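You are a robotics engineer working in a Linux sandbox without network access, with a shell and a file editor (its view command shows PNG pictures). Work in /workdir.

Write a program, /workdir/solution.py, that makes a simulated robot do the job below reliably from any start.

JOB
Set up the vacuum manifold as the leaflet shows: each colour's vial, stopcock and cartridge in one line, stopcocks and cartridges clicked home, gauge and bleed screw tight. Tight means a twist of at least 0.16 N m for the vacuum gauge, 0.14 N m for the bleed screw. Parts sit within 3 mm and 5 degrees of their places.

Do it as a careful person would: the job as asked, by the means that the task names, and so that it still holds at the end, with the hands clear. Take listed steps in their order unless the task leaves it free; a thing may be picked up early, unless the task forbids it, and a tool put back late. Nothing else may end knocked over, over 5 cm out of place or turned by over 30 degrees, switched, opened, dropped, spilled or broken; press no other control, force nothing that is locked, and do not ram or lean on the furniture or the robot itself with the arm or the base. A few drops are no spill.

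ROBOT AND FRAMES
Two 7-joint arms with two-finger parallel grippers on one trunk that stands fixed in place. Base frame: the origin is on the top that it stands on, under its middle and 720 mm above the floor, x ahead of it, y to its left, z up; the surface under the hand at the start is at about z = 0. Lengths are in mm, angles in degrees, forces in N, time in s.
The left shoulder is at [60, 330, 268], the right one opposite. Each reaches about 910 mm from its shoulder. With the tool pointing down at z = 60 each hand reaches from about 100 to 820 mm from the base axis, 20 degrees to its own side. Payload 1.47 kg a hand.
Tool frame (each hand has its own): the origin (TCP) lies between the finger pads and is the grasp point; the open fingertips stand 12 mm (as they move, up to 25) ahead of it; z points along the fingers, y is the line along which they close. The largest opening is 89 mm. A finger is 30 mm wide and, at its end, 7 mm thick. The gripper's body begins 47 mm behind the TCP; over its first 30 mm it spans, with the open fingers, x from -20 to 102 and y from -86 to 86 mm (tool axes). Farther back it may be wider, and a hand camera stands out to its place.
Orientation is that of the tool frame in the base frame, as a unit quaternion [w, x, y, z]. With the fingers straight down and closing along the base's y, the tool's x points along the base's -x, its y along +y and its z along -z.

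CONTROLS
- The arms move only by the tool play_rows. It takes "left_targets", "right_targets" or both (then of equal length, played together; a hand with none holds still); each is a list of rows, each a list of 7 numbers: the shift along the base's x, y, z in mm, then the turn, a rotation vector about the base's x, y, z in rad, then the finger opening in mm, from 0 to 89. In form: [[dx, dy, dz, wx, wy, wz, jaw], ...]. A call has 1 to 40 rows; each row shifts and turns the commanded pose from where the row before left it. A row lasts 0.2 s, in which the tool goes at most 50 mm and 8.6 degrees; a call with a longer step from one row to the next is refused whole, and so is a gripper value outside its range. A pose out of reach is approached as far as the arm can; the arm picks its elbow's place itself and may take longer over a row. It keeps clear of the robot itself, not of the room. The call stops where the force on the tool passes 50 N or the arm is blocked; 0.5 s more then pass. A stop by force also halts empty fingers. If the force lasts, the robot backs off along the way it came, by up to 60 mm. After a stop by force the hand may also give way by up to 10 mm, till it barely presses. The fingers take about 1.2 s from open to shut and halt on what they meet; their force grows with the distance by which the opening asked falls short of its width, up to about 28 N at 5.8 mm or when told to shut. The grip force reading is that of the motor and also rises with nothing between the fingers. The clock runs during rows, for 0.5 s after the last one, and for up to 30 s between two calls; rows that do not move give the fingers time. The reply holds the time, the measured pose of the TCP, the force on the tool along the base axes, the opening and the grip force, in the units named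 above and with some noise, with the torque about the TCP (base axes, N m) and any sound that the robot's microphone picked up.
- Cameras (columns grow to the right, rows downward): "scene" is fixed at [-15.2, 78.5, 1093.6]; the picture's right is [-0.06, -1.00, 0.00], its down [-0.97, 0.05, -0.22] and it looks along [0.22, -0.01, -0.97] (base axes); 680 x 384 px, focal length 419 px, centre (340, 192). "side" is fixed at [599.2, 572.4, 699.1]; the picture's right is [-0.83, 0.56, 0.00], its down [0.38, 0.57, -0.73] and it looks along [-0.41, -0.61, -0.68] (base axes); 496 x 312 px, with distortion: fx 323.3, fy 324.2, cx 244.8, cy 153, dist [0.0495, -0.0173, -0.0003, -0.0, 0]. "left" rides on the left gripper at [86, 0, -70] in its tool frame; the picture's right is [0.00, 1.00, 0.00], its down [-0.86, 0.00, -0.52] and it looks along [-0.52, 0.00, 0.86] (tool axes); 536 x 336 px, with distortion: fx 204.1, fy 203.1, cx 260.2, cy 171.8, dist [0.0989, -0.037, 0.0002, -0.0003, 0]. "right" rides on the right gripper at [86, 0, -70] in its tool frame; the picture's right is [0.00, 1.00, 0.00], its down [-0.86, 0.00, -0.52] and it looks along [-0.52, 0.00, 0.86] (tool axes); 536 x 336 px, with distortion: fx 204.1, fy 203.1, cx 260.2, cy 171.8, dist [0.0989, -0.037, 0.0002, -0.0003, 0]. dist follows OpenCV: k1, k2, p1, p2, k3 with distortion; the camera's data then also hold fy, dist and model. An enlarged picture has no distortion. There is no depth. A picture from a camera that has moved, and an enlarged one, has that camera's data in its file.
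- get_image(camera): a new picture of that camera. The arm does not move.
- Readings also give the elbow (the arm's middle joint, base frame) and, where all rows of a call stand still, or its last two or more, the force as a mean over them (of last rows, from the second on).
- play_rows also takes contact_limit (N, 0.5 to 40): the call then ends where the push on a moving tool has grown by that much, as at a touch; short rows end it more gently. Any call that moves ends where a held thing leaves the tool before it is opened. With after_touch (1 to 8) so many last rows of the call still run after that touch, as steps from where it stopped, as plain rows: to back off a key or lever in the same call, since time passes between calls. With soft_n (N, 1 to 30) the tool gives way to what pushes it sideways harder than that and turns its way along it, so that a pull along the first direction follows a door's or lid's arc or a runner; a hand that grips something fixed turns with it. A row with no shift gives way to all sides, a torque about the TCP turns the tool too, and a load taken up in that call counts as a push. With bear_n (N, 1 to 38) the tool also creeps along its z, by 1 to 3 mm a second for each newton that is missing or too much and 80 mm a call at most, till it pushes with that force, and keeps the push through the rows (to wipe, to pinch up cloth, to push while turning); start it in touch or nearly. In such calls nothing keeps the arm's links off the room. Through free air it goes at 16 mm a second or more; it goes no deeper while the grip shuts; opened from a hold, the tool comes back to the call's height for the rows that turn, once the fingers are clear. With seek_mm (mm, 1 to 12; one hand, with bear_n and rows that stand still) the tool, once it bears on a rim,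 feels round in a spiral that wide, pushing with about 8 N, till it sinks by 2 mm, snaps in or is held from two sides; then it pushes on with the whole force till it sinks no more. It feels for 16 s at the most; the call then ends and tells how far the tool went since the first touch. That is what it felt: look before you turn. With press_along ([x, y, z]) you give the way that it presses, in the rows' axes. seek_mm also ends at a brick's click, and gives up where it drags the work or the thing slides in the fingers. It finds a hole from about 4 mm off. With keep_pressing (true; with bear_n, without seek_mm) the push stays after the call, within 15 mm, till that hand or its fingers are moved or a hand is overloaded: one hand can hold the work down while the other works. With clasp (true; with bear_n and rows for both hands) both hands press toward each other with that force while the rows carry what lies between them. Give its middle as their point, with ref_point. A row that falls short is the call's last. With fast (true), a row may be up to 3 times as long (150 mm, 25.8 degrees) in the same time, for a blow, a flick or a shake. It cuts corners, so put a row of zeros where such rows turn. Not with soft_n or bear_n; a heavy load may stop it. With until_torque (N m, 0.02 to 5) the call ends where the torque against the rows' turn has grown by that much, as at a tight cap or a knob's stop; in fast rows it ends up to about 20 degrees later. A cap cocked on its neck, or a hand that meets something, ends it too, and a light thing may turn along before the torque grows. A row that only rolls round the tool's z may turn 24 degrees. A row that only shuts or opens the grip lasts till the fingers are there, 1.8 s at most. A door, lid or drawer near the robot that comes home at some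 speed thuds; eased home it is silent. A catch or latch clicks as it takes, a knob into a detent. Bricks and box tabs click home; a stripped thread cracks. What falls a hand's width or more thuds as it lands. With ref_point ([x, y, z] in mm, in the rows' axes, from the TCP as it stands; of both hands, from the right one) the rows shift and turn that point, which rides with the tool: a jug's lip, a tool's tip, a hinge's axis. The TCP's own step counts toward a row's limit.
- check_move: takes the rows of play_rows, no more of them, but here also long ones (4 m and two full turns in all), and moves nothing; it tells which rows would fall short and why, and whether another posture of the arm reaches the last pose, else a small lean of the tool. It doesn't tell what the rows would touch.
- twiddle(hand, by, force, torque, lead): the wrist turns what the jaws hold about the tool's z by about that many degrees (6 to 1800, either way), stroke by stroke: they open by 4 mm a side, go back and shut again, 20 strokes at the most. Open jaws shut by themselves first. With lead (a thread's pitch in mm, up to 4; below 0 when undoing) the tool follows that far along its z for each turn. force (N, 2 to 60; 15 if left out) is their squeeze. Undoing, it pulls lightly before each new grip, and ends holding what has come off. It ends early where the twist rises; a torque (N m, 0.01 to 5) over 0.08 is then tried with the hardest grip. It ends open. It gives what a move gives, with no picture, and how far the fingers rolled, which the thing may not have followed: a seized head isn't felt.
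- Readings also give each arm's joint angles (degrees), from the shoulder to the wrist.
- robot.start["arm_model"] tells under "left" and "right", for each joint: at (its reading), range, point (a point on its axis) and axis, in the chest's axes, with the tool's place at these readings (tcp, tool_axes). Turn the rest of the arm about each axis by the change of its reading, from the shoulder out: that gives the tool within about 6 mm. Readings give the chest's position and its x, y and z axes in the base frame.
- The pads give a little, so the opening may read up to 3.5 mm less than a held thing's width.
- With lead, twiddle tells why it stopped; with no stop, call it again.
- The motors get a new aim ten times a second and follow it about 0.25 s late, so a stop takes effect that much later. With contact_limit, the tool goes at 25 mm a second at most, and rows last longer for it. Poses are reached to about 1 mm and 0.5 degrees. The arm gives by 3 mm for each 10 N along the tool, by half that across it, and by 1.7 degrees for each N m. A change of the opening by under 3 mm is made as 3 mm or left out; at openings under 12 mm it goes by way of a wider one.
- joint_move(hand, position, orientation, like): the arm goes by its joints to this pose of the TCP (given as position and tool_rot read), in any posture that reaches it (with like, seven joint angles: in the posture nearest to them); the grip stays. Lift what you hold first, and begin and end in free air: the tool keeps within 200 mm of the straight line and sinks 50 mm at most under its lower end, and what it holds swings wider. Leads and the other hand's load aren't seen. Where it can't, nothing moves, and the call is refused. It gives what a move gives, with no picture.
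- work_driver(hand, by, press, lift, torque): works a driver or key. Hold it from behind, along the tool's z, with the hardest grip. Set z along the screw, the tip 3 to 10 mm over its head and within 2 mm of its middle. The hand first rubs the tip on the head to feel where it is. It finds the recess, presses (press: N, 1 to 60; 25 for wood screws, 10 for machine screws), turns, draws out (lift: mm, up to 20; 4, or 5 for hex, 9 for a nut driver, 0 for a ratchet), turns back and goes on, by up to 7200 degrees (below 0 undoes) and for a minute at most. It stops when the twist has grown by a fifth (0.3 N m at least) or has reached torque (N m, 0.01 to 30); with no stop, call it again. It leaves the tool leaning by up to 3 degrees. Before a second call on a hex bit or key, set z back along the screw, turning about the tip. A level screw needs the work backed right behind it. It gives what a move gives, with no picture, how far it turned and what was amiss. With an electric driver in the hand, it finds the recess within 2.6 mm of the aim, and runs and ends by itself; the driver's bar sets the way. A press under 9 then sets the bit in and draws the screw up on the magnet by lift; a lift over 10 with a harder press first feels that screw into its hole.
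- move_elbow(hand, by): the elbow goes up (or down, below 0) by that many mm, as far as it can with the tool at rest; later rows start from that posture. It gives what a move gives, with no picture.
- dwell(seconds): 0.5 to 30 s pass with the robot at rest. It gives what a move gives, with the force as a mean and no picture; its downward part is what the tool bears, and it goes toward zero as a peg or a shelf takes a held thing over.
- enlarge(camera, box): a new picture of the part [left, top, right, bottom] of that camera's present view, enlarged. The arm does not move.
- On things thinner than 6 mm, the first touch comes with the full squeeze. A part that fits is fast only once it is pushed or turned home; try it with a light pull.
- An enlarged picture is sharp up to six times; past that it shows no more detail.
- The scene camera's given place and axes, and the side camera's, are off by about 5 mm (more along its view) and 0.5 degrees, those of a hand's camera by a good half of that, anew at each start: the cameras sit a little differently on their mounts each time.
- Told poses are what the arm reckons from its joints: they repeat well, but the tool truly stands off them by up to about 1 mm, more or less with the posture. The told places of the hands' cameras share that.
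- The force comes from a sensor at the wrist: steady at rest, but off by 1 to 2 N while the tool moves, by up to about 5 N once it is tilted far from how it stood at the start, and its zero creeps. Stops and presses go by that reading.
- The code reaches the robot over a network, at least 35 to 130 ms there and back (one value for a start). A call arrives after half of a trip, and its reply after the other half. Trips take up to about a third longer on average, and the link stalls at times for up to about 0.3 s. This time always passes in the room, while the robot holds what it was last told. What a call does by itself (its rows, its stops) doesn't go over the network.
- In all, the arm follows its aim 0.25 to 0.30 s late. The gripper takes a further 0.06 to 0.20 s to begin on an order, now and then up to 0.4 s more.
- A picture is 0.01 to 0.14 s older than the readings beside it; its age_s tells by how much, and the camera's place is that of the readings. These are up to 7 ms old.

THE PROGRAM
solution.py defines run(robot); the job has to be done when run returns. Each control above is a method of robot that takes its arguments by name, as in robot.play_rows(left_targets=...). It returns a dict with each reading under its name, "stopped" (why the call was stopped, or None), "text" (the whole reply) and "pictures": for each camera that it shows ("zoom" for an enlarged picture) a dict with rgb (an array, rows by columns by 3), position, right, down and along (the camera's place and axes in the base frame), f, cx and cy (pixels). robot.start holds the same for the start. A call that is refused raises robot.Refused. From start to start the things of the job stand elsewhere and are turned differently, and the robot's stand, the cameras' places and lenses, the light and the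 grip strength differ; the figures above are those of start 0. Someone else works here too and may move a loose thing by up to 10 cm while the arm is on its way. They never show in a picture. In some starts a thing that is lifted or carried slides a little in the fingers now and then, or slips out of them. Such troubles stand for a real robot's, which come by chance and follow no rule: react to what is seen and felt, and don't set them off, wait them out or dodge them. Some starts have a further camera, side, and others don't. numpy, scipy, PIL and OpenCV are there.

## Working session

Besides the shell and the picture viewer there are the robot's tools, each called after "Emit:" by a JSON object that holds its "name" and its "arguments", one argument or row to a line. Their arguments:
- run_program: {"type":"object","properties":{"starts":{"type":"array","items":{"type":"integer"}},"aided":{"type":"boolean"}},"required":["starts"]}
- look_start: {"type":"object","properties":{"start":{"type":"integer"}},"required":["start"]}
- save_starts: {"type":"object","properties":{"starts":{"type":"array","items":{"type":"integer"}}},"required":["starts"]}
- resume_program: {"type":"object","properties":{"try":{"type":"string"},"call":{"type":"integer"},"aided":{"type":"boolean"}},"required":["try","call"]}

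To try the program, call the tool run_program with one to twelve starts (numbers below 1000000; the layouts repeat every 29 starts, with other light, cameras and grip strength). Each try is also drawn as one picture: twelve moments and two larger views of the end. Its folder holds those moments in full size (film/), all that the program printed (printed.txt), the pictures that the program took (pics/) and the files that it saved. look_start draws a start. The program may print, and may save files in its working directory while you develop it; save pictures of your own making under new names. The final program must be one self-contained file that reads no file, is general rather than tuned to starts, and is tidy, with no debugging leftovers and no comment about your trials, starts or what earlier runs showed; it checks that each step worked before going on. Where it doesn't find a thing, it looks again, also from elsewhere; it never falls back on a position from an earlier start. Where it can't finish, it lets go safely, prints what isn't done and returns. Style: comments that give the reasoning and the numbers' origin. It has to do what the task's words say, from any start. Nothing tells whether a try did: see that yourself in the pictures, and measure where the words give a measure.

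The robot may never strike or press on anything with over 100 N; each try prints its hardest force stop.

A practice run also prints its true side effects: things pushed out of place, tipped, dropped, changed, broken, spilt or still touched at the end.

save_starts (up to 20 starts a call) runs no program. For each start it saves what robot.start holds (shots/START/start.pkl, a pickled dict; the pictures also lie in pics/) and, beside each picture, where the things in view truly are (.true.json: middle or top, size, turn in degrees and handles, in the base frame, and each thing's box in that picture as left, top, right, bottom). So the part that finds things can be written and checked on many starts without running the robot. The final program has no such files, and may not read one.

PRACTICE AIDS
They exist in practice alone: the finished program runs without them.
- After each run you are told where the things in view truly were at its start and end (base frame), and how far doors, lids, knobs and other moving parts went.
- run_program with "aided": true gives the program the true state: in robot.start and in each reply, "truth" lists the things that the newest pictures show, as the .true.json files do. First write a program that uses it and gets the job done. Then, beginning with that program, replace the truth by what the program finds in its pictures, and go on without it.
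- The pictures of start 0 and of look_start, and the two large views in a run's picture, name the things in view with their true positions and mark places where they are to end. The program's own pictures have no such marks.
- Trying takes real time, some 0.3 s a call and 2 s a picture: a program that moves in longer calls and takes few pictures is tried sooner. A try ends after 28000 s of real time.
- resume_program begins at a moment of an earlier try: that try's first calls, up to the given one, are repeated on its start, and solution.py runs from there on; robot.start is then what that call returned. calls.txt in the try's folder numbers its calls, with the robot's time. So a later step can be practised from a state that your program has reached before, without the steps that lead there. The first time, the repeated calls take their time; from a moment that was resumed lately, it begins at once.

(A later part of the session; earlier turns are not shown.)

```bash
cd /workdir && sed -n '1,334p' dev/src/05_scout.py
```

```text
# ---------------------------------------------------------------------------------------------
# Finding things
# ---------------------------------------------------------------------------------------------

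BENCH = ((-60, 700), (-760, 820))       # the part of the bench that the arms can reach, x and y
SURE = 0.5                              # a fit to the wrong patch seldom meets half its edges
IN_RING = 0.37                          # an empty ring meets under a third of a vial's


def turned_copies(pose, axis, angles, about=(0, 0, 0)):
    """The pose turned by each angle round an axis in the base frame, through a point of its own."""
    pivot = place(pose, about)
    return [frame(pivot) @ frame(axes=turn(axis, a)) @ frame(-pivot) @ pose for a in angles]


class Scout:
    """Keeps the room's things up to date from the hand cameras."""

    def __init__(self, room, arms):
        self.room, self.arms = room, arms
        self.tank = Thing("tank", TANK)
        self.holders = [Thing("fittings holder", FITTINGS_HOLDER), Thing("vial holder", VIAL_HOLDER)]
        self.leaflets = [Thing("leaflet", LEAFLET) for _ in range(2)]
        self.wall = Thing("wall", Shape(Solid((0, 300), (-1500, 1500), (0, 1500))))
        self.lid = Part("lid")
        self.parts = ([Part(kind, c) for kind in ("vial", "stopcock", "cartridge") for c in COLOURS]
                      + [Part("gauge"), Part("bleed")])
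        self.home = set()       # the parts that have been set in
        room.things += [self.wall, self.tank, self.lid, *self.holders, *self.leaflets, *self.parts]

    def loose(self):
        return [p for p in self.parts if p not in self.home and all(p is not a.load for a in self.arms)]

    def seat(self, part, spin):
        """The part's pose when it is home."""
        return self.tank.pose @ frame(part.line + part.seat * Z, turn(Z, spin))

    def screens(self):
        """What is known well enough to count on its hiding what lies behind it."""
        return [t for t in dict.fromkeys((self.tank, self.lid, *self.holders, *self.home)) if t.pose is not None]

    # -- in pictures

    def find_line(self, thing, views):
        """The tank or the lid, from any two of its coloured places at the right distance."""
        floors = [0] if thing is self.tank else [LID_HEIGHT] if thing in self.home else [0, LID_HEIGHT + 3]
        found = []
        for view, floor in itertools.product(views, floors):
            heights = dict.fromkeys(COLOURS, RING_HEIGHT if thing is self.tank else floor + PORT_HEIGHT - 4)
            for part in self.home if thing is self.tank or floor else ():       # these stand on its places
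                if part.colour:
                    heights[part.colour] = max(heights[part.colour], part.seat + part.spot)
            spots = [(LINE[c], view.at_height(ray, heights[c]) * (1, 1, 0)) for c in COLOURS for ray in view.patches(c)]
            poses = []
            for (a, p), (b, q) in itertools.combinations(spots, 2):
                if a[0] < b[0] and abs(norm(q - p) / (b[0] - a[0]) - 1) < 0.15:
                    axes = axes_along(Z, q - p)
                    poses.append(frame(((p + q) - axes @ (a + b)) / 2 + floor * Z, axes))
            found += [fit([view], thing.shape, pose, LEVEL, screens=self.home) for pose in poses[:40]]
        score, pose = max(found, key=lambda f: f[0], default=(0, None))
        note('find_line', thing.name, score, pose)  # DEV
        return pose if score > 0.4 else None

    def find_furniture(self, views):
        """The leaflets by their bright lower edges, the fittings holder by its outline."""
        holder, feet, plates = self.holders[0], [], []
        foot = Solid((-1, 1), (-210, 210), (0, 0))
        for view in views:
            for pose in view.outlines(foot, "white", ((380, 800), (-1150, 750)), 4, range(-12, 13, 2), 6,
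                                      lambda normal: normal[0] < 0):
                face = pose @ frame(axes=turn(Z, -90) @ turn(X, LEAFLET_SLOPE))
                along = [shifted(face, face[:3, 0] * k) for k in range(-120, 121, 15)]
                feet.append(fit([view], LEAFLET, along, LEVEL, reaches=(10, 8, 5, 3))[1])
            for pose in view.outlines(holder.shape.solids[0], "dark", BENCH, 4, range(0, 180, 5), 4):
                plates += turned_copies(pose, Z, (0, 90, 180, 270))
        feet = [fit(views, LEAFLET, pose, LEVEL, reaches=(8, 5, 3)) for pose in feet]
        for leaflet in self.leaflets:
            score, pose = max(feet, key=lambda f: f[0], default=(0, None))
            if score > 0.08:
                leaflet.pose = pose
                feet = [f for f in feet if abs(f[1][1, 3] - pose[1, 3]) > 400]
            note('leaflet', score, pose)  # DEV
        # The leaflets are tents, 193 mm deep, that stand against the wall.
        self.wall.pose = frame(X * (min([t.pose[0, 3] for t in self.leaflets if t.pose is not None] + [510]) + 180))
        if plates:
            score, pose = fit(views, holder.shape, plates, LEVEL, reaches=(8, 8, 5, 3, 2))
            holder.pose = pose if score > 0.25 else holder.pose
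            note('holder', score, pose)  # DEV

    def floors(self, view, ray):
        """The heights that a part seen along this ray may rest on; none if the ray ends out of
        reach, on a leaflet, on the wall or on the robot."""
        way = np.linspace(view.eye, view.at_height(ray, 12), 100)
        if min(norm((way[-1] - arm.shoulder)[:2]) for arm in self.arms) > 760:
            return []
        for thing in self.leaflets + self.room.things[:5]:
            if thing.pose is not None and thing.distance(way).min() < -4:
                return []
        tops = [(self.holders[0], 16), (self.holders[1], 25), (self.tank, RING_HEIGHT), (self.lid, 14)]
        heights = [(t, t.pose[2, 3] + top) for t, top in tops if t.pose is not None]
        return [0] + [h for t, h in heights if t.distance(view.at_height(ray, h - 2)) < 0]

    def resting(self, part, spot_at, floors):
        """For each way to rest, the poses to try; spot_at gives the spot's place for its height."""
        for (axes, height), floor in itertools.product(part.rests, floors):
            if floor + height >= 0:
                spot = floor + height + axes[2, 2] * part.spot
                if abs(axes[2, 2]) < 0.9 or part.kind == "stopcock":
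                    yield [frame(spot_at(spot) - part.spot * a[:, 2], a)
                           for a in (turn(Z, yaw) @ axes for yaw in range(0, 360, 30))]
                else:       # seen from above, a patch's middle tells its height only roughly
                    yield [frame([*spot_at(spot + k)[:2], floor + height], axes) for k in (-9, -3, 3, 9)]

    def rays(self, part, view):
        """Rays to whatever might be this part."""
        if part.colour:
            return view.patches(part.colour)
        corners = [view.at_height(view.ray(c), 0)[:2] for c in itertools.product(*zip((0, 0), view.size))]
        area = np.clip(np.array([np.min(corners, 0), np.max(corners, 0)]).T, *np.array(BENCH).T[..., None])
        if np.diff(area).min() < 50:
            return []
        top = part.shape.solids[-1]
        rounds = view.outlines(top, "any", area, 1.25, count=int(np.prod(np.diff(area)) / 5e4) + 4)
        rays = [unit(place(pose, top.middle) - view.eye) for pose in rounds]
        if part.kind == "gauge":    # on its side it shows its brass stem, 20 mm from the drum's middle
            rays += [unit(view.at_height(ray, 20) + turn(Z, yaw) @ X * 20 - view.eye)
                     for ray in view.patches("yellow") for yaw in range(0, 360, 30)
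                     if feature(view.sample(view.pixel(view.at_height(ray, 20) + turn(Z, yaw) @ X * 17)[None, None]),
                                "dark") > feature(np.median(view.rgb[::8, ::8], (0, 1)), "dark") + 3]
        return rays

    @staticmethod
    def tint(part, pose, views):
        """What speaks against the bleed screw being here: any edge may pass for one of bare steel,
        but no colour."""
        return (part.kind == "bleed") * np.mean([view.coloured(place(pose, part.skin[::9])) for view in views])

    def sightings(self, part, views):
        """Where the part may rest, best first: a merit, the pose, and the line of sight to it."""
        found = []
        for k, view in enumerate(views):
            for ray in self.rays(part, view):
                for poses in self.resting(part, lambda height: view.at_height(ray, height), self.floors(view, ray)):
                    score, pose = fit([view], part.shape, poses, LEVEL, reaches=(6, 5, 3, 1.5))
                    found.append((score - self.tint(part, pose, [view]), pose, k))
        rated = []
        for score, pose, k in found:
            # Only the right way to rest puts the part in the same place in another view too.
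            spot = place(pose, part.spot * Z)
            support = max([s for s, other, j in found if j != k and norm(place(other, part.spot * Z) - spot) < 7] + [0])
            rated.append((score + 0.5 * support, pose,
                          spot + np.arange(-60, 200, 3.0)[:, None] * unit(views[k].eye - spot)))
        best = []
        for sighting in sorted(rated, key=lambda r: -r[0]):
            if len(best) < 8 and all(norm(place(sighting[1] - b[1], part.shape.middle)) > 20 for b in best):
                best.append(sighting)
        return best

    def find_leads(self, parts, views):
        """Give each part the likeliest resting poses that the views suggest, best first.

        A patch in a picture is one thing only, so parts that look alike are sought together, and
        the part with the clearest lead claims its patch first.
        """
        rivals = {p: self.sightings(p, views) for p in self.loose() if p.colour in [q.colour for q in parts]}
        taken = self.accounted_for(*rivals)
        while rivals:
            ranked = {part: sorted([(merit - 0.5 * any(self.explains(t, part, way) for t in taken), pose)
                                    for merit, pose, way in seen] + [(0, None)] * 2, key=lambda r: -r[0])
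                      for part, seen in rivals.items()}
            part = max(ranked, key=lambda p: 2 * ranked[p][0][0] - ranked[p][1][0])
            part.leads = [pose for merit, pose in ranked[part][:3] if merit > 0.3]
            taken += [Thing(part.name, part.shape, pose) for pose in part.leads[:1]]
            note('leads', part.name, [(round(float(m), 2), place(p, part.shape.middle).round().tolist()) for m, p in ranked[part][:3] if p is not None])  # DEV
            del rivals[part]

    def accounted_for(self, *sought):
        """The things whose places are known, and which might be taken for those that are sought."""
        things = (self.tank, self.lid, *self.parts, *(arm.base for arm in self.arms))
        return [t for t in things if t.pose is not None and t not in sought]

    @staticmethod
    def explains(thing, part, way):
        """Whether this line of sight meets the thing where it might be mistaken for the part."""
        if norm(way - thing.middle).min() > thing.shape.radius + 5:
            return False
        local = place(inverse(thing.pose), way)
        return any(s.distance(local).min() < 3 for s in thing.shape.solids
                   if not part.colour or s.look == part.colour)

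    def spots(self, part, views):
        """Where the part's spot may be: where both views' rays meet, or where either sees it rest."""
        if not part.colour:
            return [place(s[1], part.spot * Z) for view in views for s in self.sightings(part, [view])[:2]]
        (a, b), found = views, []
        for u, v in itertools.product(a.patches(part.colour), b.patches(part.colour)):
            (s, t), *_ = np.linalg.lstsq(np.c_[u, -v], b.eye - a.eye, rcond=None)
            spot = (a.eye + s * u + b.eye + t * v) / 2
            if norm(a.eye + s * u - spot) < 4 and -5 < spot[2] < 200:
                found.append(spot)
        return found

    def fit_at(self, part, spot, views):
        """The score and the pose of the part with its spot about here, however it lies."""
        slants = [turn(Z, yaw) @ turn(X, slope) for slope in range(0, 181, 30)
                  for yaw in range(0, 360, 30 if slope % 180 else 360)]
        rolls = range(0, 360, 60 if part.kind == "stopcock" else 360)
        poses = [frame(spot - axes[:, 2] * part.spot, axes @ turn(Z, roll)) for axes in slants for roll in rolls]
        screens = self.screens()
        score, pose = fit(views, part.shape, poses, screens=screens)
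        if place(pose, part.skin)[:, 2].min() < -4:     # nothing lies in the bench
            score = 0
        else:
            spot = place(pose, part.spot * Z)
        # A plain rest, where it agrees, is the more exact: the bench's height is known.
        floors = self.floors(views[0], unit(spot - views[0].eye)) or [0]
        poses = sum(self.resting(part, lambda height: np.r_[spot[:2], height], floors), [])
        if not part.colour:     # with no patch to go by, the spot is known only roughly
            poses = [shifted(p, (x, y, 0)) for p in poses for x in (0, -7, 7) for y in (0, -7, 7)]
        rest_score, rest = fit(views, part.shape, poses, LEVEL, screens=screens)
        note('  fit_at', part.name, score, pose, rest_score, rest)  # DEV
        agrees = angle(rest[:3, 2], pose[:3, 2]) < 12 and norm(place(rest, part.spot * Z) - spot) < 3.5
        if not agrees and self.room.distance(place(pose, part.skin), (part,)).min() > 4:
            score -= 0.15       # nothing is known to prop it up like that
        if agrees or rest_score > score - 0.06:
            return max(score, rest_score), rest
        if part.kind == "stopcock":
            # A lever that is out of sight would suit any picture, but it can't be in the bench.
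            rolled = [p for p in turned_copies(pose, pose[:3, 2], range(0, 360, 15))
                      if place(p, (11, 0, 16))[2] > 1]
            pose = fit(views, part.shape, rolled or [pose], screens=screens, reaches=(2, 2, 1.2))[1]
        return score, pose

    def fit_in_ring(self, vial, views):
        """The score and the pose of a vial in its ring, about which it can lean by 10 degrees."""
        seat = self.seat(vial, 0)
        poses = [seat] + [turned_copies(seat, turn(Z, yaw) @ X, [7], vial.shape.middle)[0] for yaw in range(0, 360, 60)]
        score, pose = fit(views, vial.shape, poses, (0.7, 0.7, 0.5, 8, 8, 1), screens=self.screens(), reaches=(3, 3, 2, 1.2))
        note('in_ring', vial.name, score, pose, error(vial, pose))  # DEV
        return score, pose

    def locate(self, part, views):
        """The part's pose from two views; None unless it suits them better than any look-alike."""
        rivals = [p for p in self.loose() if p is not part and p.colour == part.colour]
        known = self.accounted_for(part, *rivals)
        found = []
        for spot in self.spots(part, views):
            score, pose = self.fit_at(part, spot, views)
            ways = [spot + np.arange(-15, 15, 3.0)[:, None] * unit(v.eye - spot) for v in views]
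            twice = any(all(self.explains(t, part, way) for way in ways) for t in known)
            found.append((score - 0.2 * twice - self.tint(part, pose, views), score, pose, spot))
        found.sort(key=lambda f: -f[0])
        sure = SURE + 0.05 * (part.kind == "bleed")
        for merit, score, pose, spot in found:
            others = [self.fit_at(rival, spot, views)[0] for rival in rivals] if merit > sure else []
            note('locate', part.name, merit, pose, 'rivals', np.array(others), error(part, pose))  # DEV
            if merit > sure and score > max(others, default=0):
                return pose
        # A near miss is worth a better look.
        part.leads = [pose for merit, _, pose, _ in found[:1] if 0.4 < merit <= sure] + part.leads
        if part.kind == "vial":     # its band and its ring make one patch, which misleads the search above
            score, pose = self.fit_in_ring(part, views)
            if score > IN_RING:
                return pose
        return None

    def track(self, thing, views, stray=LEVEL, least=SURE, screens=None):
        """Correct a pose that is nearly known; says whether the thing is still there."""
        poses = [shifted(thing.pose, step) for step in (0 * X, 5 * X, -5 * X, 5 * Y, -5 * Y)]
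        score, pose = fit(views, thing.shape, poses, stray, screens=self.screens() if screens is None else screens)
        note('track', thing.name, score, pose, 'moved', norm(place(pose, thing.shape.middle) - thing.middle), error(thing, pose))  # DEV
        if score > least:
            thing.pose = pose
        return score > least

    def calibrate(self, views):
        """Find how each hand camera truly sits, from the tank's rings seen from all round.

        The unknowns are each camera's shift and turn, the tank's place, and for each view a
        small shift of its own for the arm's error. Their spreads are those stated for the robot.
        """
        cameras, tank = [arm.camera for arm in self.arms], self.tank
        spreads = np.r_[np.tile(np.r_[3, 3, 4, np.radians([0.35] * 3)], 2), 30, 30, 1, [0.5] * 3 * len(views)]
        total = np.zeros(len(spreads))
        for reach in (12, 10, 8, 5, 3, 2, 1.2, 1.2):
            normal, pull = np.diag(spreads ** -2.0), -total / spreads ** 2
            for k, view in enumerate(views):
                own = slice(15 + 3 * k, 18 + 3 * k)
                _, points, across, offset, sure, step, _ = find_edges(
                    view, TANK, shifted(tank.pose, total[own])[None], reach)
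                slope, c, axes = np.zeros((len(points), len(spreads))), 6 * cameras.index(view.camera), view.pose[:3, :3]
                slope[:, c:c + 6] = -np.c_[across @ axes, np.cross(points - view.eye, across) @ axes]
                slope[:, 12:15] = np.c_[across[:, :2], np.cross(points - tank.middle, across)[:, 2]]
                slope[:, own] = across
                weight = sure ** 2 / (1 + (offset / (2 * step)) ** 2) ** 2 / (2 * step) ** 2
                normal += slope.T @ (weight[:, None] * slope)
                pull += slope.T @ (weight * offset)
            move = np.linalg.solve(normal, pull)
            total += move
            for camera, m in zip(cameras, move[:12].reshape(2, 6)):
                camera.correction = camera.correction @ frame(m[:3], Rotation.from_rotvec(m[3:]).as_matrix())
            tank.pose = frame(tank.pose[:3, 3] + (*move[12:14], 0), turn(Z, np.degrees(move[14])) @ tank.pose[:3, :3])
        note('calib', total[:3], np.degrees(total[3:6]), total[6:9], np.degrees(total[9:12]), tank.pose, total[15:])  # DEV

    # -- with the arms

    def go_and_see(self, arm, point, wish=lambda tool, sight: 0, through=(), reach=260, slant=25):
        """Bring the arm's camera to where it sees the point well; says whether it could.

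        wish adds a cost for a tool pose and for the line from the point to the camera, which is
        best slant degrees off the upright. The point stays within 32 degrees of the tool's z, where
        the fingers never hide it.
        """
        options, now = [], arm.pose
        for yaw, lean, inward, aside in itertools.product(range(0, 360, 30), (0, 22, -18, -36), (6, 32), (-25, 0, 25)):
            axes = pointing_down(yaw, lean)
            sight = -axes @ unit([-np.tan(np.radians(inward)), np.tan(np.radians(aside)), 1])
            tool = frame(point + reach * sight - axes @ CAMERA_PLACE, axes)
            cost = wish(tool, sight) + abs(lean) / 50 + abs(angle(sight, Z) - slant) / 40
            if cost < np.inf and angle(sight, Z) < slant + 23:
                effort = norm(tool[:3, 3] - now[:3, 3]) / 500 + angle(axes[:, 0], now[:3, 0]) / 150
                options.append((cost + effort, cost, tool, sight))
        usable, outline = [], arm.outline()
        for _, cost, tool, sight in sorted(options, key=lambda o: o[0]):
            way = point + np.arange(20, reach, 10.0)[:, None] * sight
            sight_gap, points = self.room.distance(way, through).min(), place(tool, outline)
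            if sight_gap > 2 and points[:, 2].min() > 110 and self.room.distance(points, (arm.load,)).min() > 18:
                q = arm.posture(tool)
                if q is not None:
                    cost += max(22 - sight_gap, 0) / 6 + arm.strain(q) + 0.4 * np.abs(q - arm.joints).max()
                    usable.append((cost, q, way))
            if len(usable) == 24:
                break
```

```bash
cd /workdir && ls dev/src && wc -l dev/src/* && grep -n "by_turns" -A32 dev/src/06_plan.py | sed -n 1,90p
```

```text
01_base.py
02_shapes.py
03_vision.py
04_robot.py
05_scout.py
06_plan.py
07_job.py
09_dev.py
   112 dev/src/01_base.py
   239 dev/src/02_shapes.py
   210 dev/src/03_vision.py
   481 dev/src/04_robot.py
   579 dev/src/05_scout.py
   373 dev/src/06_plan.py
   389 dev/src/07_job.py
   105 dev/src/09_dev.py
  2488 total
158:            return [by_turns(spot, *turns) for turns in itertools.product((0, 30, -30), (0, 30, -30), (0, 20, -20))
159-                    if np.count_nonzero(turns) < 3]
160-
161:        def by_turns(spot, lean, yaw, tip):
162-            yield (abs(lean) + abs(yaw) + 1.5 * abs(tip)) / 60
163-            tool = frame(spot, turn(Z, yaw - 90 * giver.side) @ turn(X, lean) @ turn(Y, tip)) @ inverse(vee)
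164-            goal = tool @ relative
165-            before, after = goal @ frame(-110 * Z), tool @ frame(-80 * Z)
166-            for pose, hand in ((tool, points), (goal, taking), (before, taking), (after, points)):
167-                if self.clearance(pose, hand[::3], part) < 20 or place(pose, hand)[:, 2].min() < 60:
168-                    return None
169-            yield self.distrust(part, giver, tool)
170-            ours = self.postures(giver, [after, tool])
171-            theirs = ours and taker.postures([before, goal], ours[0])
172-            if not theirs:
173-                return None
174-            yield 0.6 * (giver.strain(ours[0]) + taker.strain(theirs[1]) - 1.6)
175-            yield (20 - min(giver.link_clearance(np.array(ours)).min(), taker.link_clearance(np.array(theirs)).min())) / 10
176-            return SimpleNamespace(held=held, postures=(ours[0], theirs[0]), tool=tool)
177-
178-        return map(by_spot, itertools.product((330, 400, 260), range(-200, 201, 100), (170, 240, 320)))
179-
180-    @staticmethod
181-    def taking(giver, held):
182-        """The other hand's pose for the part as it now sits in the giver's; or None. Where the
183-        hands would touch, it takes less of the part, or comes a few degrees askew."""
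184-        exact, pivot = giver.grip @ inverse(held.grip), frame(20 * Z)
185-        ways = itertools.product(range(int(held.depth) - 4), (0, 2, -2, 4, -4, 6, -6), (0, 6, -6))
186-        for back, tilt, roll in sorted(ways, key=lambda w: w[0] + abs(w[1]) / 2 + abs(w[2]) / 5):
187-            relative = exact @ pivot @ frame(-back * Z, turn(X, tilt) @ turn(Z, roll)) @ inverse(pivot)
188-            if hands_apart(relative, giver.gap, held.width)[0] > 1.5:
189-                note('  taking', back, tilt, roll)  # DEV
190-                return giver.pose @ relative
191-        return None
192-
193-    def picking(self, part, aside=False):
```

```bash
cd /workdir && cat dev/src/01_base.py && sed -n 1,160p dev/src/06_plan.py
```

```text
"""Set up the vacuum manifold in the leaflet's order: vials, lid, gauge and bleed screw,
stopcocks, cartridges.

Each thing is a small model of boxes and cylinders. The same models are fitted to the edges in
the hand cameras' pictures and keep the hands clear of the room. A part that stands is taken from
above and set in at once; one that lies is taken across its side and passed to the other hand,
which holds it from its top. Lengths are in mm, angles in degrees, forces in N.
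"""
import contextlib
import copy
import heapq
import itertools
from types import SimpleNamespace

import cv2
import numpy as np
from scipy.spatial.transform import Rotation

X, Y, Z = np.eye(3)


class Setback(Exception):
    """A step did not work out; the part is looked for and tried anew."""
    blame = 1       # how far it counts against the way the part is held


class NoWay(Setback):
    """An arm can't get to where it should."""
    blame = 0.5


class Moved(Setback):
    """The manifold isn't where the plan had it."""
    blame = 0


# ---------------------------------------------------------------------------------------------
# Poses, as 4 x 4 matrices, and a search
# ---------------------------------------------------------------------------------------------

def norm(v):
    return np.linalg.norm(v, axis=-1)


def unit(v):
    v = np.asarray(v, float)
    return v / np.maximum(norm(v), 1e-9)[..., None]


def turn(axis, degrees):
    return Rotation.from_rotvec(unit(axis) * np.radians(degrees)).as_matrix()


def angle(a, b):
    return np.degrees(np.arccos(np.clip(np.sum(unit(a) * unit(b), -1), -1, 1)))


def frame(origin=(0, 0, 0), axes=np.eye(3)):
    pose = np.eye(4)
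    pose[:3, :3], pose[:3, 3] = axes, origin
    return pose


def inverse(pose):
    return frame(-pose[:3, :3].T @ pose[:3, 3], pose[:3, :3].T)


def place(pose, points):
    return np.asarray(points, float) @ pose[:3, :3].T + pose[:3, 3]


def shifted(pose, step):
    return frame(pose[:3, 3] + step, pose[:3, :3])


def axes_along(z, x=(0.8, 0.6, 0.01)):
    """Axes with this z and with their x as near to the given one as can be."""
    y = unit(np.cross(z, x))
    return np.stack([np.cross(y, unit(z)), y, unit(z)], 1)


def pointing_down(yaw, lean=0):
    """Tool axes. At yaw 0 the camera is on the robot's side; a lean lifts the camera's side."""
    return turn(Z, yaw) @ np.diag([-1.0, 1, -1]) @ turn(Y, lean)


def levelled(pose, height):
    """The pose stood upright at this height, with its heading kept."""
    return frame([*pose[:2, 3], height], axes_along(Z, pose[:3, 0]))



def cheapest(options, patience=150000):
    """The best of many options, of which only the promising ones are worked out; or None.

    Each option is a generator that yields its costs one by one, the quickly known first; a cost
    below 0 counts as none. It ends by returning its plan, a list of finer options, or nothing if
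    it proves impossible.
    """
    order = itertools.count()
    queue = [(0, next(order), option) for option in options]
    while queue and next(order) < patience:
        cost, rank, option = heapq.heappop(queue)
        try:
            heapq.heappush(queue, (cost + max(next(option), 0), rank, option))
        except StopIteration as end:
            if isinstance(end.value, SimpleNamespace):
                end.value.cost = cost
                return end.value
            for finer in end.value or ():
                heapq.heappush(queue, (cost, next(order), finer))
    return None

# ---------------------------------------------------------------------------------------------
# Choosing grips and poses
# ---------------------------------------------------------------------------------------------

TORQUES = {"gauge": 0.22, "bleed": 0.20}    # N m: those asked for, and 0.06 for the sensor's error
ROOMY = 7                                   # how far each open finger stands off the part
LIFT = 28                                   # takes a part out of the deepest hole, the vials' 20 mm
PITCHES = (0, 6, -6, 12, -12, 20, -20, 30, -30, 42, -42, 55, -55)   # at 55 the hand nears the bench


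def hold(part, axes, tips):
    """What the fingers get with these axes and their tips' middle here, both in the part's frame.

    Gives the grip, the width, how long the line of contact is, and how far the pads' nearest and
    farthest edges lie from the part's top; None if they miss or would meet something wider first.
    Pads that close askew to the axis only have to cover the part's middle.
    """
    skin, askew = (part.skin - tips) @ axes, abs(axes[2, 1]) > 0.05
    heights = np.arange(0, part.length + 0.1, 0.5)
    line = (part.stem + heights[:, None] * Z - tips) @ axes
    inside = np.min([16 - np.abs(line[:, 0]), -line[:, 2], 32 + line[:, 2]], 0)     # of the pad's edges
    for start, end, width in [(part.spot - 1, part.spot + 1, 80)] if askew else part.grips:
        under = (np.abs(skin[:, :2]) < (15.5, width / 2 + 12)).all(1) & (skin[:, 2] < 0.5)
        stretch = (start <= heights) & (heights <= end)
        met = heights[stretch & (inside > 2)]
        if len(met) > 4 and under.any() and np.ptp(skin[under, 1]) < width + 1.5:
            low, high = skin[under, 1].min(), skin[under, 1].max()
            tool = frame(tips + axes @ (0, (low + high) / 2, -finger_reach(high - low)), axes)
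            cover = min(2 * inside[stretch].min(), 16 - np.abs(line[stretch, 0]).max())
            return SimpleNamespace(
                grip=inverse(tool), width=high - low, contact=cover if askew else np.ptp(met),
                depth=part.length - heights[inside > 2][0] + 2, bare=part.length - part.skin[under, 2].max())
    return None


def top_hold(part, roll, depth):
    return hold(part, pointing_down(roll), part.stem + (part.length - depth) * Z)


def hands_apart(relative, giver_width, taker_width):
    """How far the taker's open hand, at this pose in the giver's frame, stays from the giver's
    hand, shut or open; and the same should the part lie 3 degrees otherwise."""
    shape, points = hand_shape(taker_width + 2 * ROOMY)
    points, gaps, levers = place(relative, points), [], []
    for other, skin in (hand_shape(giver_width), hand_shape(giver_width + 2 * ROOMY)):
        gaps += [other.distance(points), shape.distance(place(inverse(relative), skin))]
        levers += [norm(points - 20 * Z), norm(skin - 20 * Z)]
    gaps = np.concatenate(gaps)
    return gaps.min(), (gaps - 0.05 * np.concatenate(levers)).min()


class Planner:
    """Works out how to pick a part up, pass it over, set it in or lay it aside."""

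    def __init__(self, scout):
        self.scout, self.room, self.arms = scout, scout.room, scout.arms
        self.failures = []      # part, arm and tool pose of each attempt that went wrong
        self.poor_grips = []    # part and grip, each time that one had to be laid aside
        self.known = {}         # slow answers, which hold till something is moved

    def once(self, key, work):
            self.known[key] = work()

    def postures(self, arm, way):
        """The postures down a way that leads out; ways within about 12 mm share them."""
        key = tuple(np.round(np.r_[way[0][:3, :2].ravel() * 20, way[0][:3, 3] / 12, way[-1][2, 3] / 12]))
        return self.once((arm, key), lambda: arm.postures(way[::-1]))

    def clearance(self, tool, points, part):
        return self.room.distance(place(tool, points), (part,), 20).min()

    def way_out(self, tool, points, part, step):
        """Poses from the tool's out to free air, by this step and then up; and their clearance."""
        way = [tool, shifted(tool, step)]
        gaps = [self.clearance(shifted(tool, step * k), points, part)
                for k in np.linspace(0, 1, int(norm(step) / 14) + 2)]
        for rise in range(18, 150, 18):
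            if gaps[-1] > 14 or min(gaps) < 0 or (rise > 75 and gaps[-1] > 8):
                break
            way.append(shifted(way[1], rise * Z))
            gaps.append(self.clearance(way[-1], points, part))
        return way[:2] + way[-1:], min(gaps)

    def distrust(self, part, arm, tool):
        """A cost for trying again what has gone wrong before."""
        return sum(1.5 for p, a, t in self.failures if p is part and a is arm
                   and norm(t[:3, 3] - tool[:3, 3]) < 40 and angle(t[:3, :3].T, tool[:3, :3].T).max() < 20)

    @staticmethod
    def slant_limit(part):
        """How far aslant a part may be held to set it in; a screw needs no more than a light push."""
        return 43 if part.kind in TORQUES else 31

    def seating(self, arm, part, grip, width):
        """How the arm sets the part in with this grip, or None."""
        # A stopcock's lever has to face the hand's camera, or it could not be aimed.
        if angle(grip[:3, 2], -Z) > self.slant_limit(part) or (part.kind == "stopcock" and grip[0, 0] < 0.6):
            return None
        rise = max(part.seat + part.mouth, 92) - part.seat + 20       # over its hole and the tank's rim
        # Round parts get their turn from the hand: count it from the line along which that closes.
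        start = np.degrees(np.arctan2(grip[1, 0], grip[1, 1])) if len(part.spins) > 1 else 0

        def option(spin, margin):
            yield 0.2 * (ROOMY - margin)
            tool = self.scout.seat(part, spin) @ inverse(grip)
            # Best with the fingers closing along the tank or across it, as they then have most room.
            yield abs((self.scout.tank.pose[:3, :3].T @ tool[:3, 1])[:2].prod()) + self.distrust(part, arm, tool)
            way, gap = self.way_out(tool, hand_shape(width + 2 * margin)[1], part, rise * Z)
            if gap < 1.2:
                return None
            yield 0.4 * (6 - gap)
            q = self.postures(arm, way)
            if q is None:
                return None
            yield arm.strain(q[-1]) - 0.3
            return SimpleNamespace(spin=spin, way=way, posture=q[0], margin=max(margin, 1.8))

        # Beside the gauge the fingers have just the room to come off the part.
        return cheapest(option(start + spin, margin) for spin in part.spins for margin in (ROOMY, 0))

    def meeting(self, giver, part, grip, width):
        """Where and how the other hand takes the part over by its top, or None."""
        taker, keyed = giver.other, part.kind == "stopcock"

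        def option(roll, depth):
            # With under 8 mm between the pads, a firm push may tip the part over.
            yield 0.15 * (part.head - depth) + 0.3 * max(8 - depth, 0) + 0.4 * (keyed and roll != 180)
            held = self.once((part, roll, depth), lambda: top_hold(part, roll, depth))
            relative = grip @ inverse(held.grip)
            # The cameras see the part best, and are least in the way, from opposite sides.
            yield 0.4 * (1 - relative[2, 0])
            gap, worst = hands_apart(relative, width, held.width)
            if gap < 1.8:
                return None
            yield 0.25 * (0.8 - worst)
            seating = self.once((taker, part, depth, keyed * roll), lambda: self.seating(taker, part, held.grip, held.width))
            if seating is None:
                return None
            yield 0.5 * (seating.cost - 0.5)
            return list(self.venues(giver, part, grip, hand_shape(width + 2 * ROOMY)[1], held, relative))

        rolls = (180, 165, 195) if keyed else range(0, 360, 30)     # the pads have to miss the lever
        return cheapest((option(roll, depth) for roll in rolls for depth in range(part.head, 5, -2)), 25000)

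    def venues(self, giver, part, grip, points, held, relative):
        """Options for the two hands to meet: in a V, each from its own side, low over the bench."""
        taker, taking = giver.other, hand_shape(held.width + 2 * ROOMY)[1]
        # The V in the giver's frame: z is its middle, and x leads from the giver to the taker.
        vee = frame(place(grip, part.shape.middle), axes_along(-Z - relative[:3, 2] + 1e-3 * X, Z - relative[:3, 2]))

        def by_spot(spot):
            # What slips out should fall on the bench, and not far.
            over_tank = self.scout.tank.distance(np.array([*spot[:2], 50])) < 50
            yield abs(spot[0] - 330) / 200 + abs(spot[1]) / 400 + (spot[2] - 170) / 200 + 0.6 * over_tank
            return [by_turns(spot, *turns) for turns in itertools.product((0, 30, -30), (0, 30, -30), (0, 20, -20))
                    if np.count_nonzero(turns) < 3]
```

```bash
cd /workdir && sed -n 1,300p dev/src/04_robot.py
```

```text
# ---------------------------------------------------------------------------------------------
# The robot: hands, arms and cameras
# ---------------------------------------------------------------------------------------------

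CAMERA_PLACE = np.array([86.3, 0, -70.3])       # in the tool's frame
HAND_SHAPES = {}


def finger_reach(opening):
    """How far the fingertips stand ahead of the TCP; each finger swings on a 55 mm link."""
    return np.sqrt(55 ** 2 - (max(opening - 18, 0) / 2) ** 2) - 29.5


def hand_shape(opening):
    """The hand at this opening in the tool's frame, and points on its surface."""
    opening = round(opening)
    if opening not in HAND_SHAPES:
        pad, tip, knuckle = opening / 2, finger_reach(opening), 56 + 0.34 * opening
        fingers = [Solid((-width, width), sorted((side * inner, side * outer)), (tip - far, tip - near))
                   for side in (-1, 1) for width, inner, outer, near, far in (
                       (15, pad, pad + 7, 0, 16), (16, pad, pad + 13, 16, 34),
                       (16, pad, pad + 18, 34, 70), (8, pad + 18, pad + 31, 42, 58),
                       (8, pad + 18, knuckle, 58, 95))]
        body = [Solid((-23, 23), (-53, 53), (-80, -47)), Solid((-33, 33), (-54, 54), (-150, -80)),
                Solid((-53, -33), (-20, 20), (-140, -78)),                  # the cable's socket
                Solid((70, 112), (-24, 24), (-104, -50), clear=True),       # the camera
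                Solid((33, 70), (-10, 10), (-135, -95), clear=True)]        # and its bracket
        points = np.concatenate([s.surface(7.6) for s in fingers] + [s.surface(16) for s in body])
        HAND_SHAPES[opening] = Shape(*fingers, *body), points
    return HAND_SHAPES[opening]


class Room:
    """What is known to stand on the bench."""

    def __init__(self):
        # The trunk is a foot, a plate and a mast that leans back by 16 degrees.
        self.things = [
            Thing("trunk", Shape(cylinder(46, (0, 90)), Solid((-115, 73), (-33, 33), (84, 110))), frame()),
            Thing("mast", Shape(Solid((-18, 18), (-28, 28), (0, 950))), frame((0, 0, 105), turn(Y, -16)))]

    def distance(self, points, skip=(), within=40):
        """Each point's distance from the nearest thing, cut off at within."""
        nearest = np.full(points.shape[:-1], float(within))
        for thing in self.things:
            if thing.pose is not None and thing not in skip:
                near = norm(points - thing.middle) < thing.shape.radius + within
                if near.any():
                    nearest[near] = np.minimum(nearest[near], thing.distance(points[near]))
        return nearest


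class Camera:
    def __init__(self, arm, lens):
        self.arm, self.lens = arm, lens
        self.size = np.array(lens["rgb"].shape[1::-1])
        self.correction = np.eye(4)     # from its told place to its true one
        self.gains = None

    def balance(self, rgb):
        """Gains that take the colour cast out; the first view is mostly of the blue-grey bench."""
        if self.gains is None:
            bench = np.median(rgb, (0, 1))
            self.gains = np.float32(bench.mean() / bench * (0.94, 1, 1.04))
        return self.gains

    def enlarge(self, middle, zoom):
        size = self.size / zoom
        corner = np.clip(middle - size / 2, 0, self.size - size)
        box = [int(v) for v in (*corner, *(corner + size))]
        reply = self.arm.robot.enlarge(camera=self.arm.name, box=box)
        keep_truth(reply)  # DEV
        return reply["pictures"]["zoom"]

    def panorama(self):
        """All that lies above the fingers in the picture, at about 1 mm a pixel from 500 mm."""
        return View([self.enlarge(self.size * (u, v), 2.5)
                     for v in (0.2, 0.53) for u in (0.2, 0.5, 0.8)], self)

    def look(self, point, span):
        """A view that is span mm high where the point is."""
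        lens, tool = self.lens, self.arm.pose
        mount = frame(CAMERA_PLACE, turn(Y, -31.2) @ turn(Z, 90))
        p = place(inverse(tool @ mount), point)
        flat = p[:2] / max(p[2], 1)
        spread = min(flat @ flat, 2)
        k1, k2 = lens["dist"][:2] if "dist" in lens else (0, 0)
        middle = lens["f"] * flat * (1 + k1 * spread + k2 * spread ** 2) + (lens["cx"], lens["cy"])
        zoom = np.clip(self.size[1] * p[2] / (lens["f"] * span), 1.05, 6)
        return View([self.enlarge(middle, zoom)], self)


def spin(radians, axis):
    return Rotation.from_rotvec(np.multiply.outer(radians, axis)).as_matrix()


class Arm:
    # The links as arm_model gives them, each in the frame of the joint before it, mm.
    UPPER, FORE, HAND = np.array([[52.5, 0, 293], [-77.5, 0, 342.5], [-76, 0, 246.8]])
    FLIP = np.diag([-1.0, -1, 1])
    # Balls that cover the arm: four from the shoulder to the elbow, four down the forearm, the
    # wrist, and two behind the hand.
    RADII = np.array([72, 62, 62, 72, 55, 50, 48, 48, 56, 46, 44])
    ENDS, END_RADII = np.array([(0, 0, -95), CAMERA_PLACE]), (55, 35)      # the gripper's body and the camera
    HIGH = 100          # joint moves keep the hand this high, over anything small and unnoticed
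    SHORT = 0.8         # rad: over so short a way, rows and joint moves take the links about alike

    def __init__(self, robot, name, room, readings):
        self.robot, self.name, self.room, self.readings = robot, name, room, readings
        model = robot.start["arm_model"][name]
        self.shoulder = np.array(robot.start["chest position"]) + model["point"][0]
        self.side = np.sign(self.shoulder[1])
        self.resting_place = self.shoulder * (1, 1, 0) + (170, self.side * 380, 400)     # out of all views
        self.limits = np.radians(model["range"])
        # Folded farther than this, the elbow or the wrist would meet the arm itself; and with the
        # upper arm leaning farther back, joint_move tends to pick quite another posture.
        self.limits[1, 0], self.limits[3, 1], self.limits[5, 1] = np.radians([-62, 171, 142])
        # The left arm counts its four rolling joints the other way round.
        self.signs = np.array([-self.side, 1] * 3 + [-self.side])
        # The column and its cable socket, with the few mm that the controller keeps from them.
        self.base = Thing("base", Shape(cylinder(66, (0, 24)), cylinder(71, (24, 330)),
                                        Solid((-105, 0), (-40, 40), (0, 85))),
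                          frame(self.shoulder * (1, 1, 0)))
        room.things.append(self.base)
        self.camera = Camera(self, robot.start["pictures"][name])
        self.opening = min(self.gap, 89)
        self.other = None
        self.load = self.grip = None        # the part in the hand, and its pose in the tool's frame

    # -- readings

    def read(self, key):
        return np.array(self.readings[f"{self.name}_{key}"], float)

    @property
    def pose(self):
        return frame(self.read("position"), Rotation.from_quat(np.roll(self.read("tool_rot"), -1)).as_matrix())

    @property
    def joints(self):
        return np.radians(self.read("joint angles")) * self.signs

    @property
    def gap(self):
        return float(self.read("finger_gap"))

    def call(self, control, **arguments):
        try:
            reply = getattr(self.robot, control)(**arguments)
        except self.robot.Refused as refusal:
            raise NoWay(f"{control} was refused: {refusal}") from None
        self.readings.update(reply)
        trace(self, control, arguments, reply)  # DEV
        return reply

    # -- kinematics

    def forward(self, q):
        """The tool's pose and the balls' middles, for one posture or many."""
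        upper = spin(q[..., 0], Z) @ spin(q[..., 1], Y) @ spin(q[..., 2], Z)
        fore = upper @ spin(q[..., 3], Y)
        hand = fore @ spin(q[..., 4], Z) @ spin(q[..., 5], Y)
        elbow = self.shoulder + upper @ self.UPPER
        wrist = elbow + fore @ self.FORE
        tool = np.tile(np.eye(4), q.shape[:-1] + (1, 1))
        tool[..., :3, :3], tool[..., :3, 3] = hand @ spin(q[..., 6], Z) @ self.FLIP, wrist + hand @ self.HAND
        balls = ([self.shoulder + upper[..., 2] * k for k in (0, 100, 200)] + [elbow]
                 + [wrist - fore[..., 2] * k for k in (300, 225, 150, 75, 0)]
                 + [tool[..., :3, 3] - hand[..., 2] * k for k in (250, 185)])
        return tool, np.stack(balls, -2)

    def solutions(self, tool):
        """All postures for a pose: with the last joint given, the other six follow in closed form."""
        q7 = np.radians(np.arange(-168, 169, 2.0))
        hand = tool[:3, :3] @ self.FLIP @ spin(-q7, Z)
        span, pivot = tool[:3, 3] - hand @ self.HAND - self.shoulder, hand[:, :, 1]
        a, b = norm(self.UPPER), norm(self.FORE)
        found = []
        with np.errstate(invalid="ignore", divide="ignore"):
            # The elbow's angle follows from the wrist's distance. The forearm then has to lie
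            # square to the sixth joint's axis, which leaves two ways.
            q4 = (np.arccos(np.clip((norm(span) ** 2 - a * a - b * b) / (2 * a * b), -1, 1))
                  + np.arctan2(*self.UPPER[::2]) - np.arctan2(*self.FORE[::2]))
            inner = spin(-q4, Y) @ self.UPPER + self.FORE
            flat = span - (span * pivot).sum(1)[:, None] * pivot
            cosine = np.where(norm(span) < a + b - 8, inner[:, 2] / norm(flat), np.nan)[:, None]
            for way, over in itertools.product((1, -1), repeat=2):
                z = cosine * unit(flat) + way * np.sqrt(1 - cosine ** 2) * np.cross(pivot, unit(flat))
                x = (span - inner[:, 2:] * z) / inner[:, :1]
                fore = np.stack([x, np.cross(z, x), z], -1)
                u, w = fore @ spin(-q4, Y), fore.transpose(0, 2, 1) @ hand
                found.append(np.stack([
                    np.arctan2(over * u[:, 1, 2], over * u[:, 0, 2]), over * np.arccos(u[:, 2, 2]),
                    np.arctan2(over * u[:, 2, 1], -over * u[:, 2, 0]), q4,
                    np.arctan2(-w[:, 0, 1], w[:, 1, 1]), np.arctan2(-w[:, 2, 0], w[:, 2, 2]), q7], 1))
        q = np.concatenate(found)
        return q[(self.slack(q) > np.radians(5)).all(1)]

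    def slack(self, q):
        return np.minimum(q - self.limits[:, 0], self.limits[:, 1] - q)

    def link_clearance(self, q, beside=None):
        """For each posture, how far the links stay from the room, from the arm's own upper part
        and from the other arm, if that one's posture is given."""
        tool, balls = self.forward(q)
        room = self.room.distance(balls, (self.base, self.load), 100) - self.RADII
        column = self.base.distance(balls[:, 6:]) - self.RADII[6:]
        ends = tool[:, None, :3, 3] + self.ENDS @ tool[:, :3, :3].transpose(0, 2, 1)
        lower, radii = np.concatenate([balls[:, 7:], ends], 1), np.r_[self.RADII[7:], self.END_RADII]
        own = norm(lower[:, :, None] - balls[:, None, :3]) - radii[:, None] - self.RADII[:3]
        # The controller keeps all but the camera a further 80 mm from the other arm's column.
        gaps = [room.min(1), column.min(1), own.min((1, 2)), (balls[..., 2] - self.RADII).min(1) - 20,
                (self.other.base.distance(lower) - radii - (80, 80, 80, 80, 80, 40)).min(1)]
        if beside is not None:
            tool, others = self.other.forward(beside)
            others, radii = np.r_[others, place(tool, self.ENDS)], np.r_[self.RADII, self.END_RADII]
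            gaps.append((norm(balls[:, :, None] - others) - self.RADII[:, None] - radii).min((1, 2)) - 15)
        return np.min(gaps, 0)

    def posture(self, tool, like=None, beside=None):
        """The best clear posture for a pose, or None. Like another, or else the least contorted."""
        q = self.solutions(tool)
        if len(q):
            if like is None:
                cost = self.strain(q) + 0.15 * np.abs(q - self.joints).max(1)
            else:
                cost = norm(q - like)
            q = q[np.argsort(cost)][:150]
            q = q[self.link_clearance(q, beside) > 0]
        return q[0] if len(q) else None

    def strain(self, q):
        """Low with the elbow up, the forearm unrolled and every joint well within its range."""
        tight, sideways = np.maximum(0.45 - self.slack(q), 0), np.sin(q[..., 1]) * np.sin(q[..., 2])
        return 0.6 * q[..., 2] ** 2 + 2 * sideways ** 2 + 0.3 * q[..., 4] ** 2 + 4 * (tight ** 2).sum(-1)

    def postures(self, tools, beside=None):
        """Postures along a short way through these poses, each near the one before; or None."""
        chain = [self.posture(tools[0], None, beside)]
        for tool in tools[1:]:
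            if chain[-1] is not None:
                q = self.posture(tool, chain[-1], beside)
                chain.append(q if q is not None and np.abs(q - chain[-1]).max() < 0.9 else None)
        return None if chain[-1] is None else chain

    def outline(self):
        """Points on the hand and on what it holds, in the tool's frame."""
        points = hand_shape(self.gap)[1]
        return np.r_[points, place(self.grip, self.load.shape.surface(12))] if self.load else points

    def bodies(self):
        """The hand and what it holds, where they are now."""
        hand = Thing("hand", hand_shape(self.gap)[0], self.pose)
        return [hand, Thing("load", self.load.shape, hand.pose @ self.grip)] if self.load else [hand]

    def clearance_from(self, points):
        """How far these points stay from this arm as it stands, with its hand and load."""
        gaps = [(norm(points[:, None] - self.forward(self.joints)[1]) - self.RADII).min()]
        if norm(points - self.read("position")).min() < 220:
            gaps += [body.distance(points).min() for body in self.bodies()]
        return min(gaps)

    # -- moves by the joints

    def sweep(self, q, outline, berth):
        """For each posture in turn: the clearance of the whole arm, and the hand's lowest point."""
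        links = self.link_clearance(q, self.other.joints) + 15
        for tool, gap in zip(self.forward(q)[0], links):
            points = place(tool, outline)
            yield min(gap, self.room.distance(points, within=25).min(),
                      self.other.clearance_from(points[::3]) - berth), points[:, 2].min()

    def stations(self, q, rolls, count):
        """Postures to go by, near this one: raised, drawn in, tucked in high up, and chance ones."""
        tool, chance = self.forward(q)[0], np.random.default_rng(0)
        outward = (tool[:3, 3] - self.shoulder) * (1, 1, 0)
        steps = [rise * Z + draw * (unit(outward) * 380 - outward) for rise in (60, 140, 260) for draw in (0, 0.6)]
        steps += list(chance.uniform((-90, -90, 30), (90, 90, 200), (count // 3, 3)))
        found = [self.posture(shifted(tool, step), q) for step in steps]
        found += [np.array([np.arctan2(outward[1], outward[0]), -0.6, 0, 2.15, 0, 1.59, roll]) for roll in rolls]
        found += list(q + chance.normal(0, 0.35, (count, 7)))
        # High up, or with the tool pointing up, joint_move is apt to refuse.
        return [v for v in found if v is not None and self.slack(v).min() > 0.05
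                and (self.forward(v)[0][2, 2:] < (0.1, 500)).all()]

    def route(self, goal, berth, declined, margin, count):
        """Postures that lead to the goal on straight lines in joint space, or None."""
        start, outline = self.joints, self.outline()
        gaps, lows = zip(*self.sweep(np.array([start, goal]), outline, berth))
        if gaps[1] < 3:
            return None

        def clear(a, b):
            if any(norm(b - q) < 0.3 and (np.abs(b - a).max() > self.SHORT or norm(a - p) < 0.05) for p, q in declined):
                return False
            count = int(norm(np.diff(self.forward(np.linspace(a, b, 6))[0][:, :3, 3], axis=0)).sum() / 18
                        + np.abs(b - a).max() / 0.15) + 3
            q = np.linspace(a, b, count)
            q = q[np.argsort(np.abs(np.arange(count) - count / 2) % 4, kind="stable")]
```

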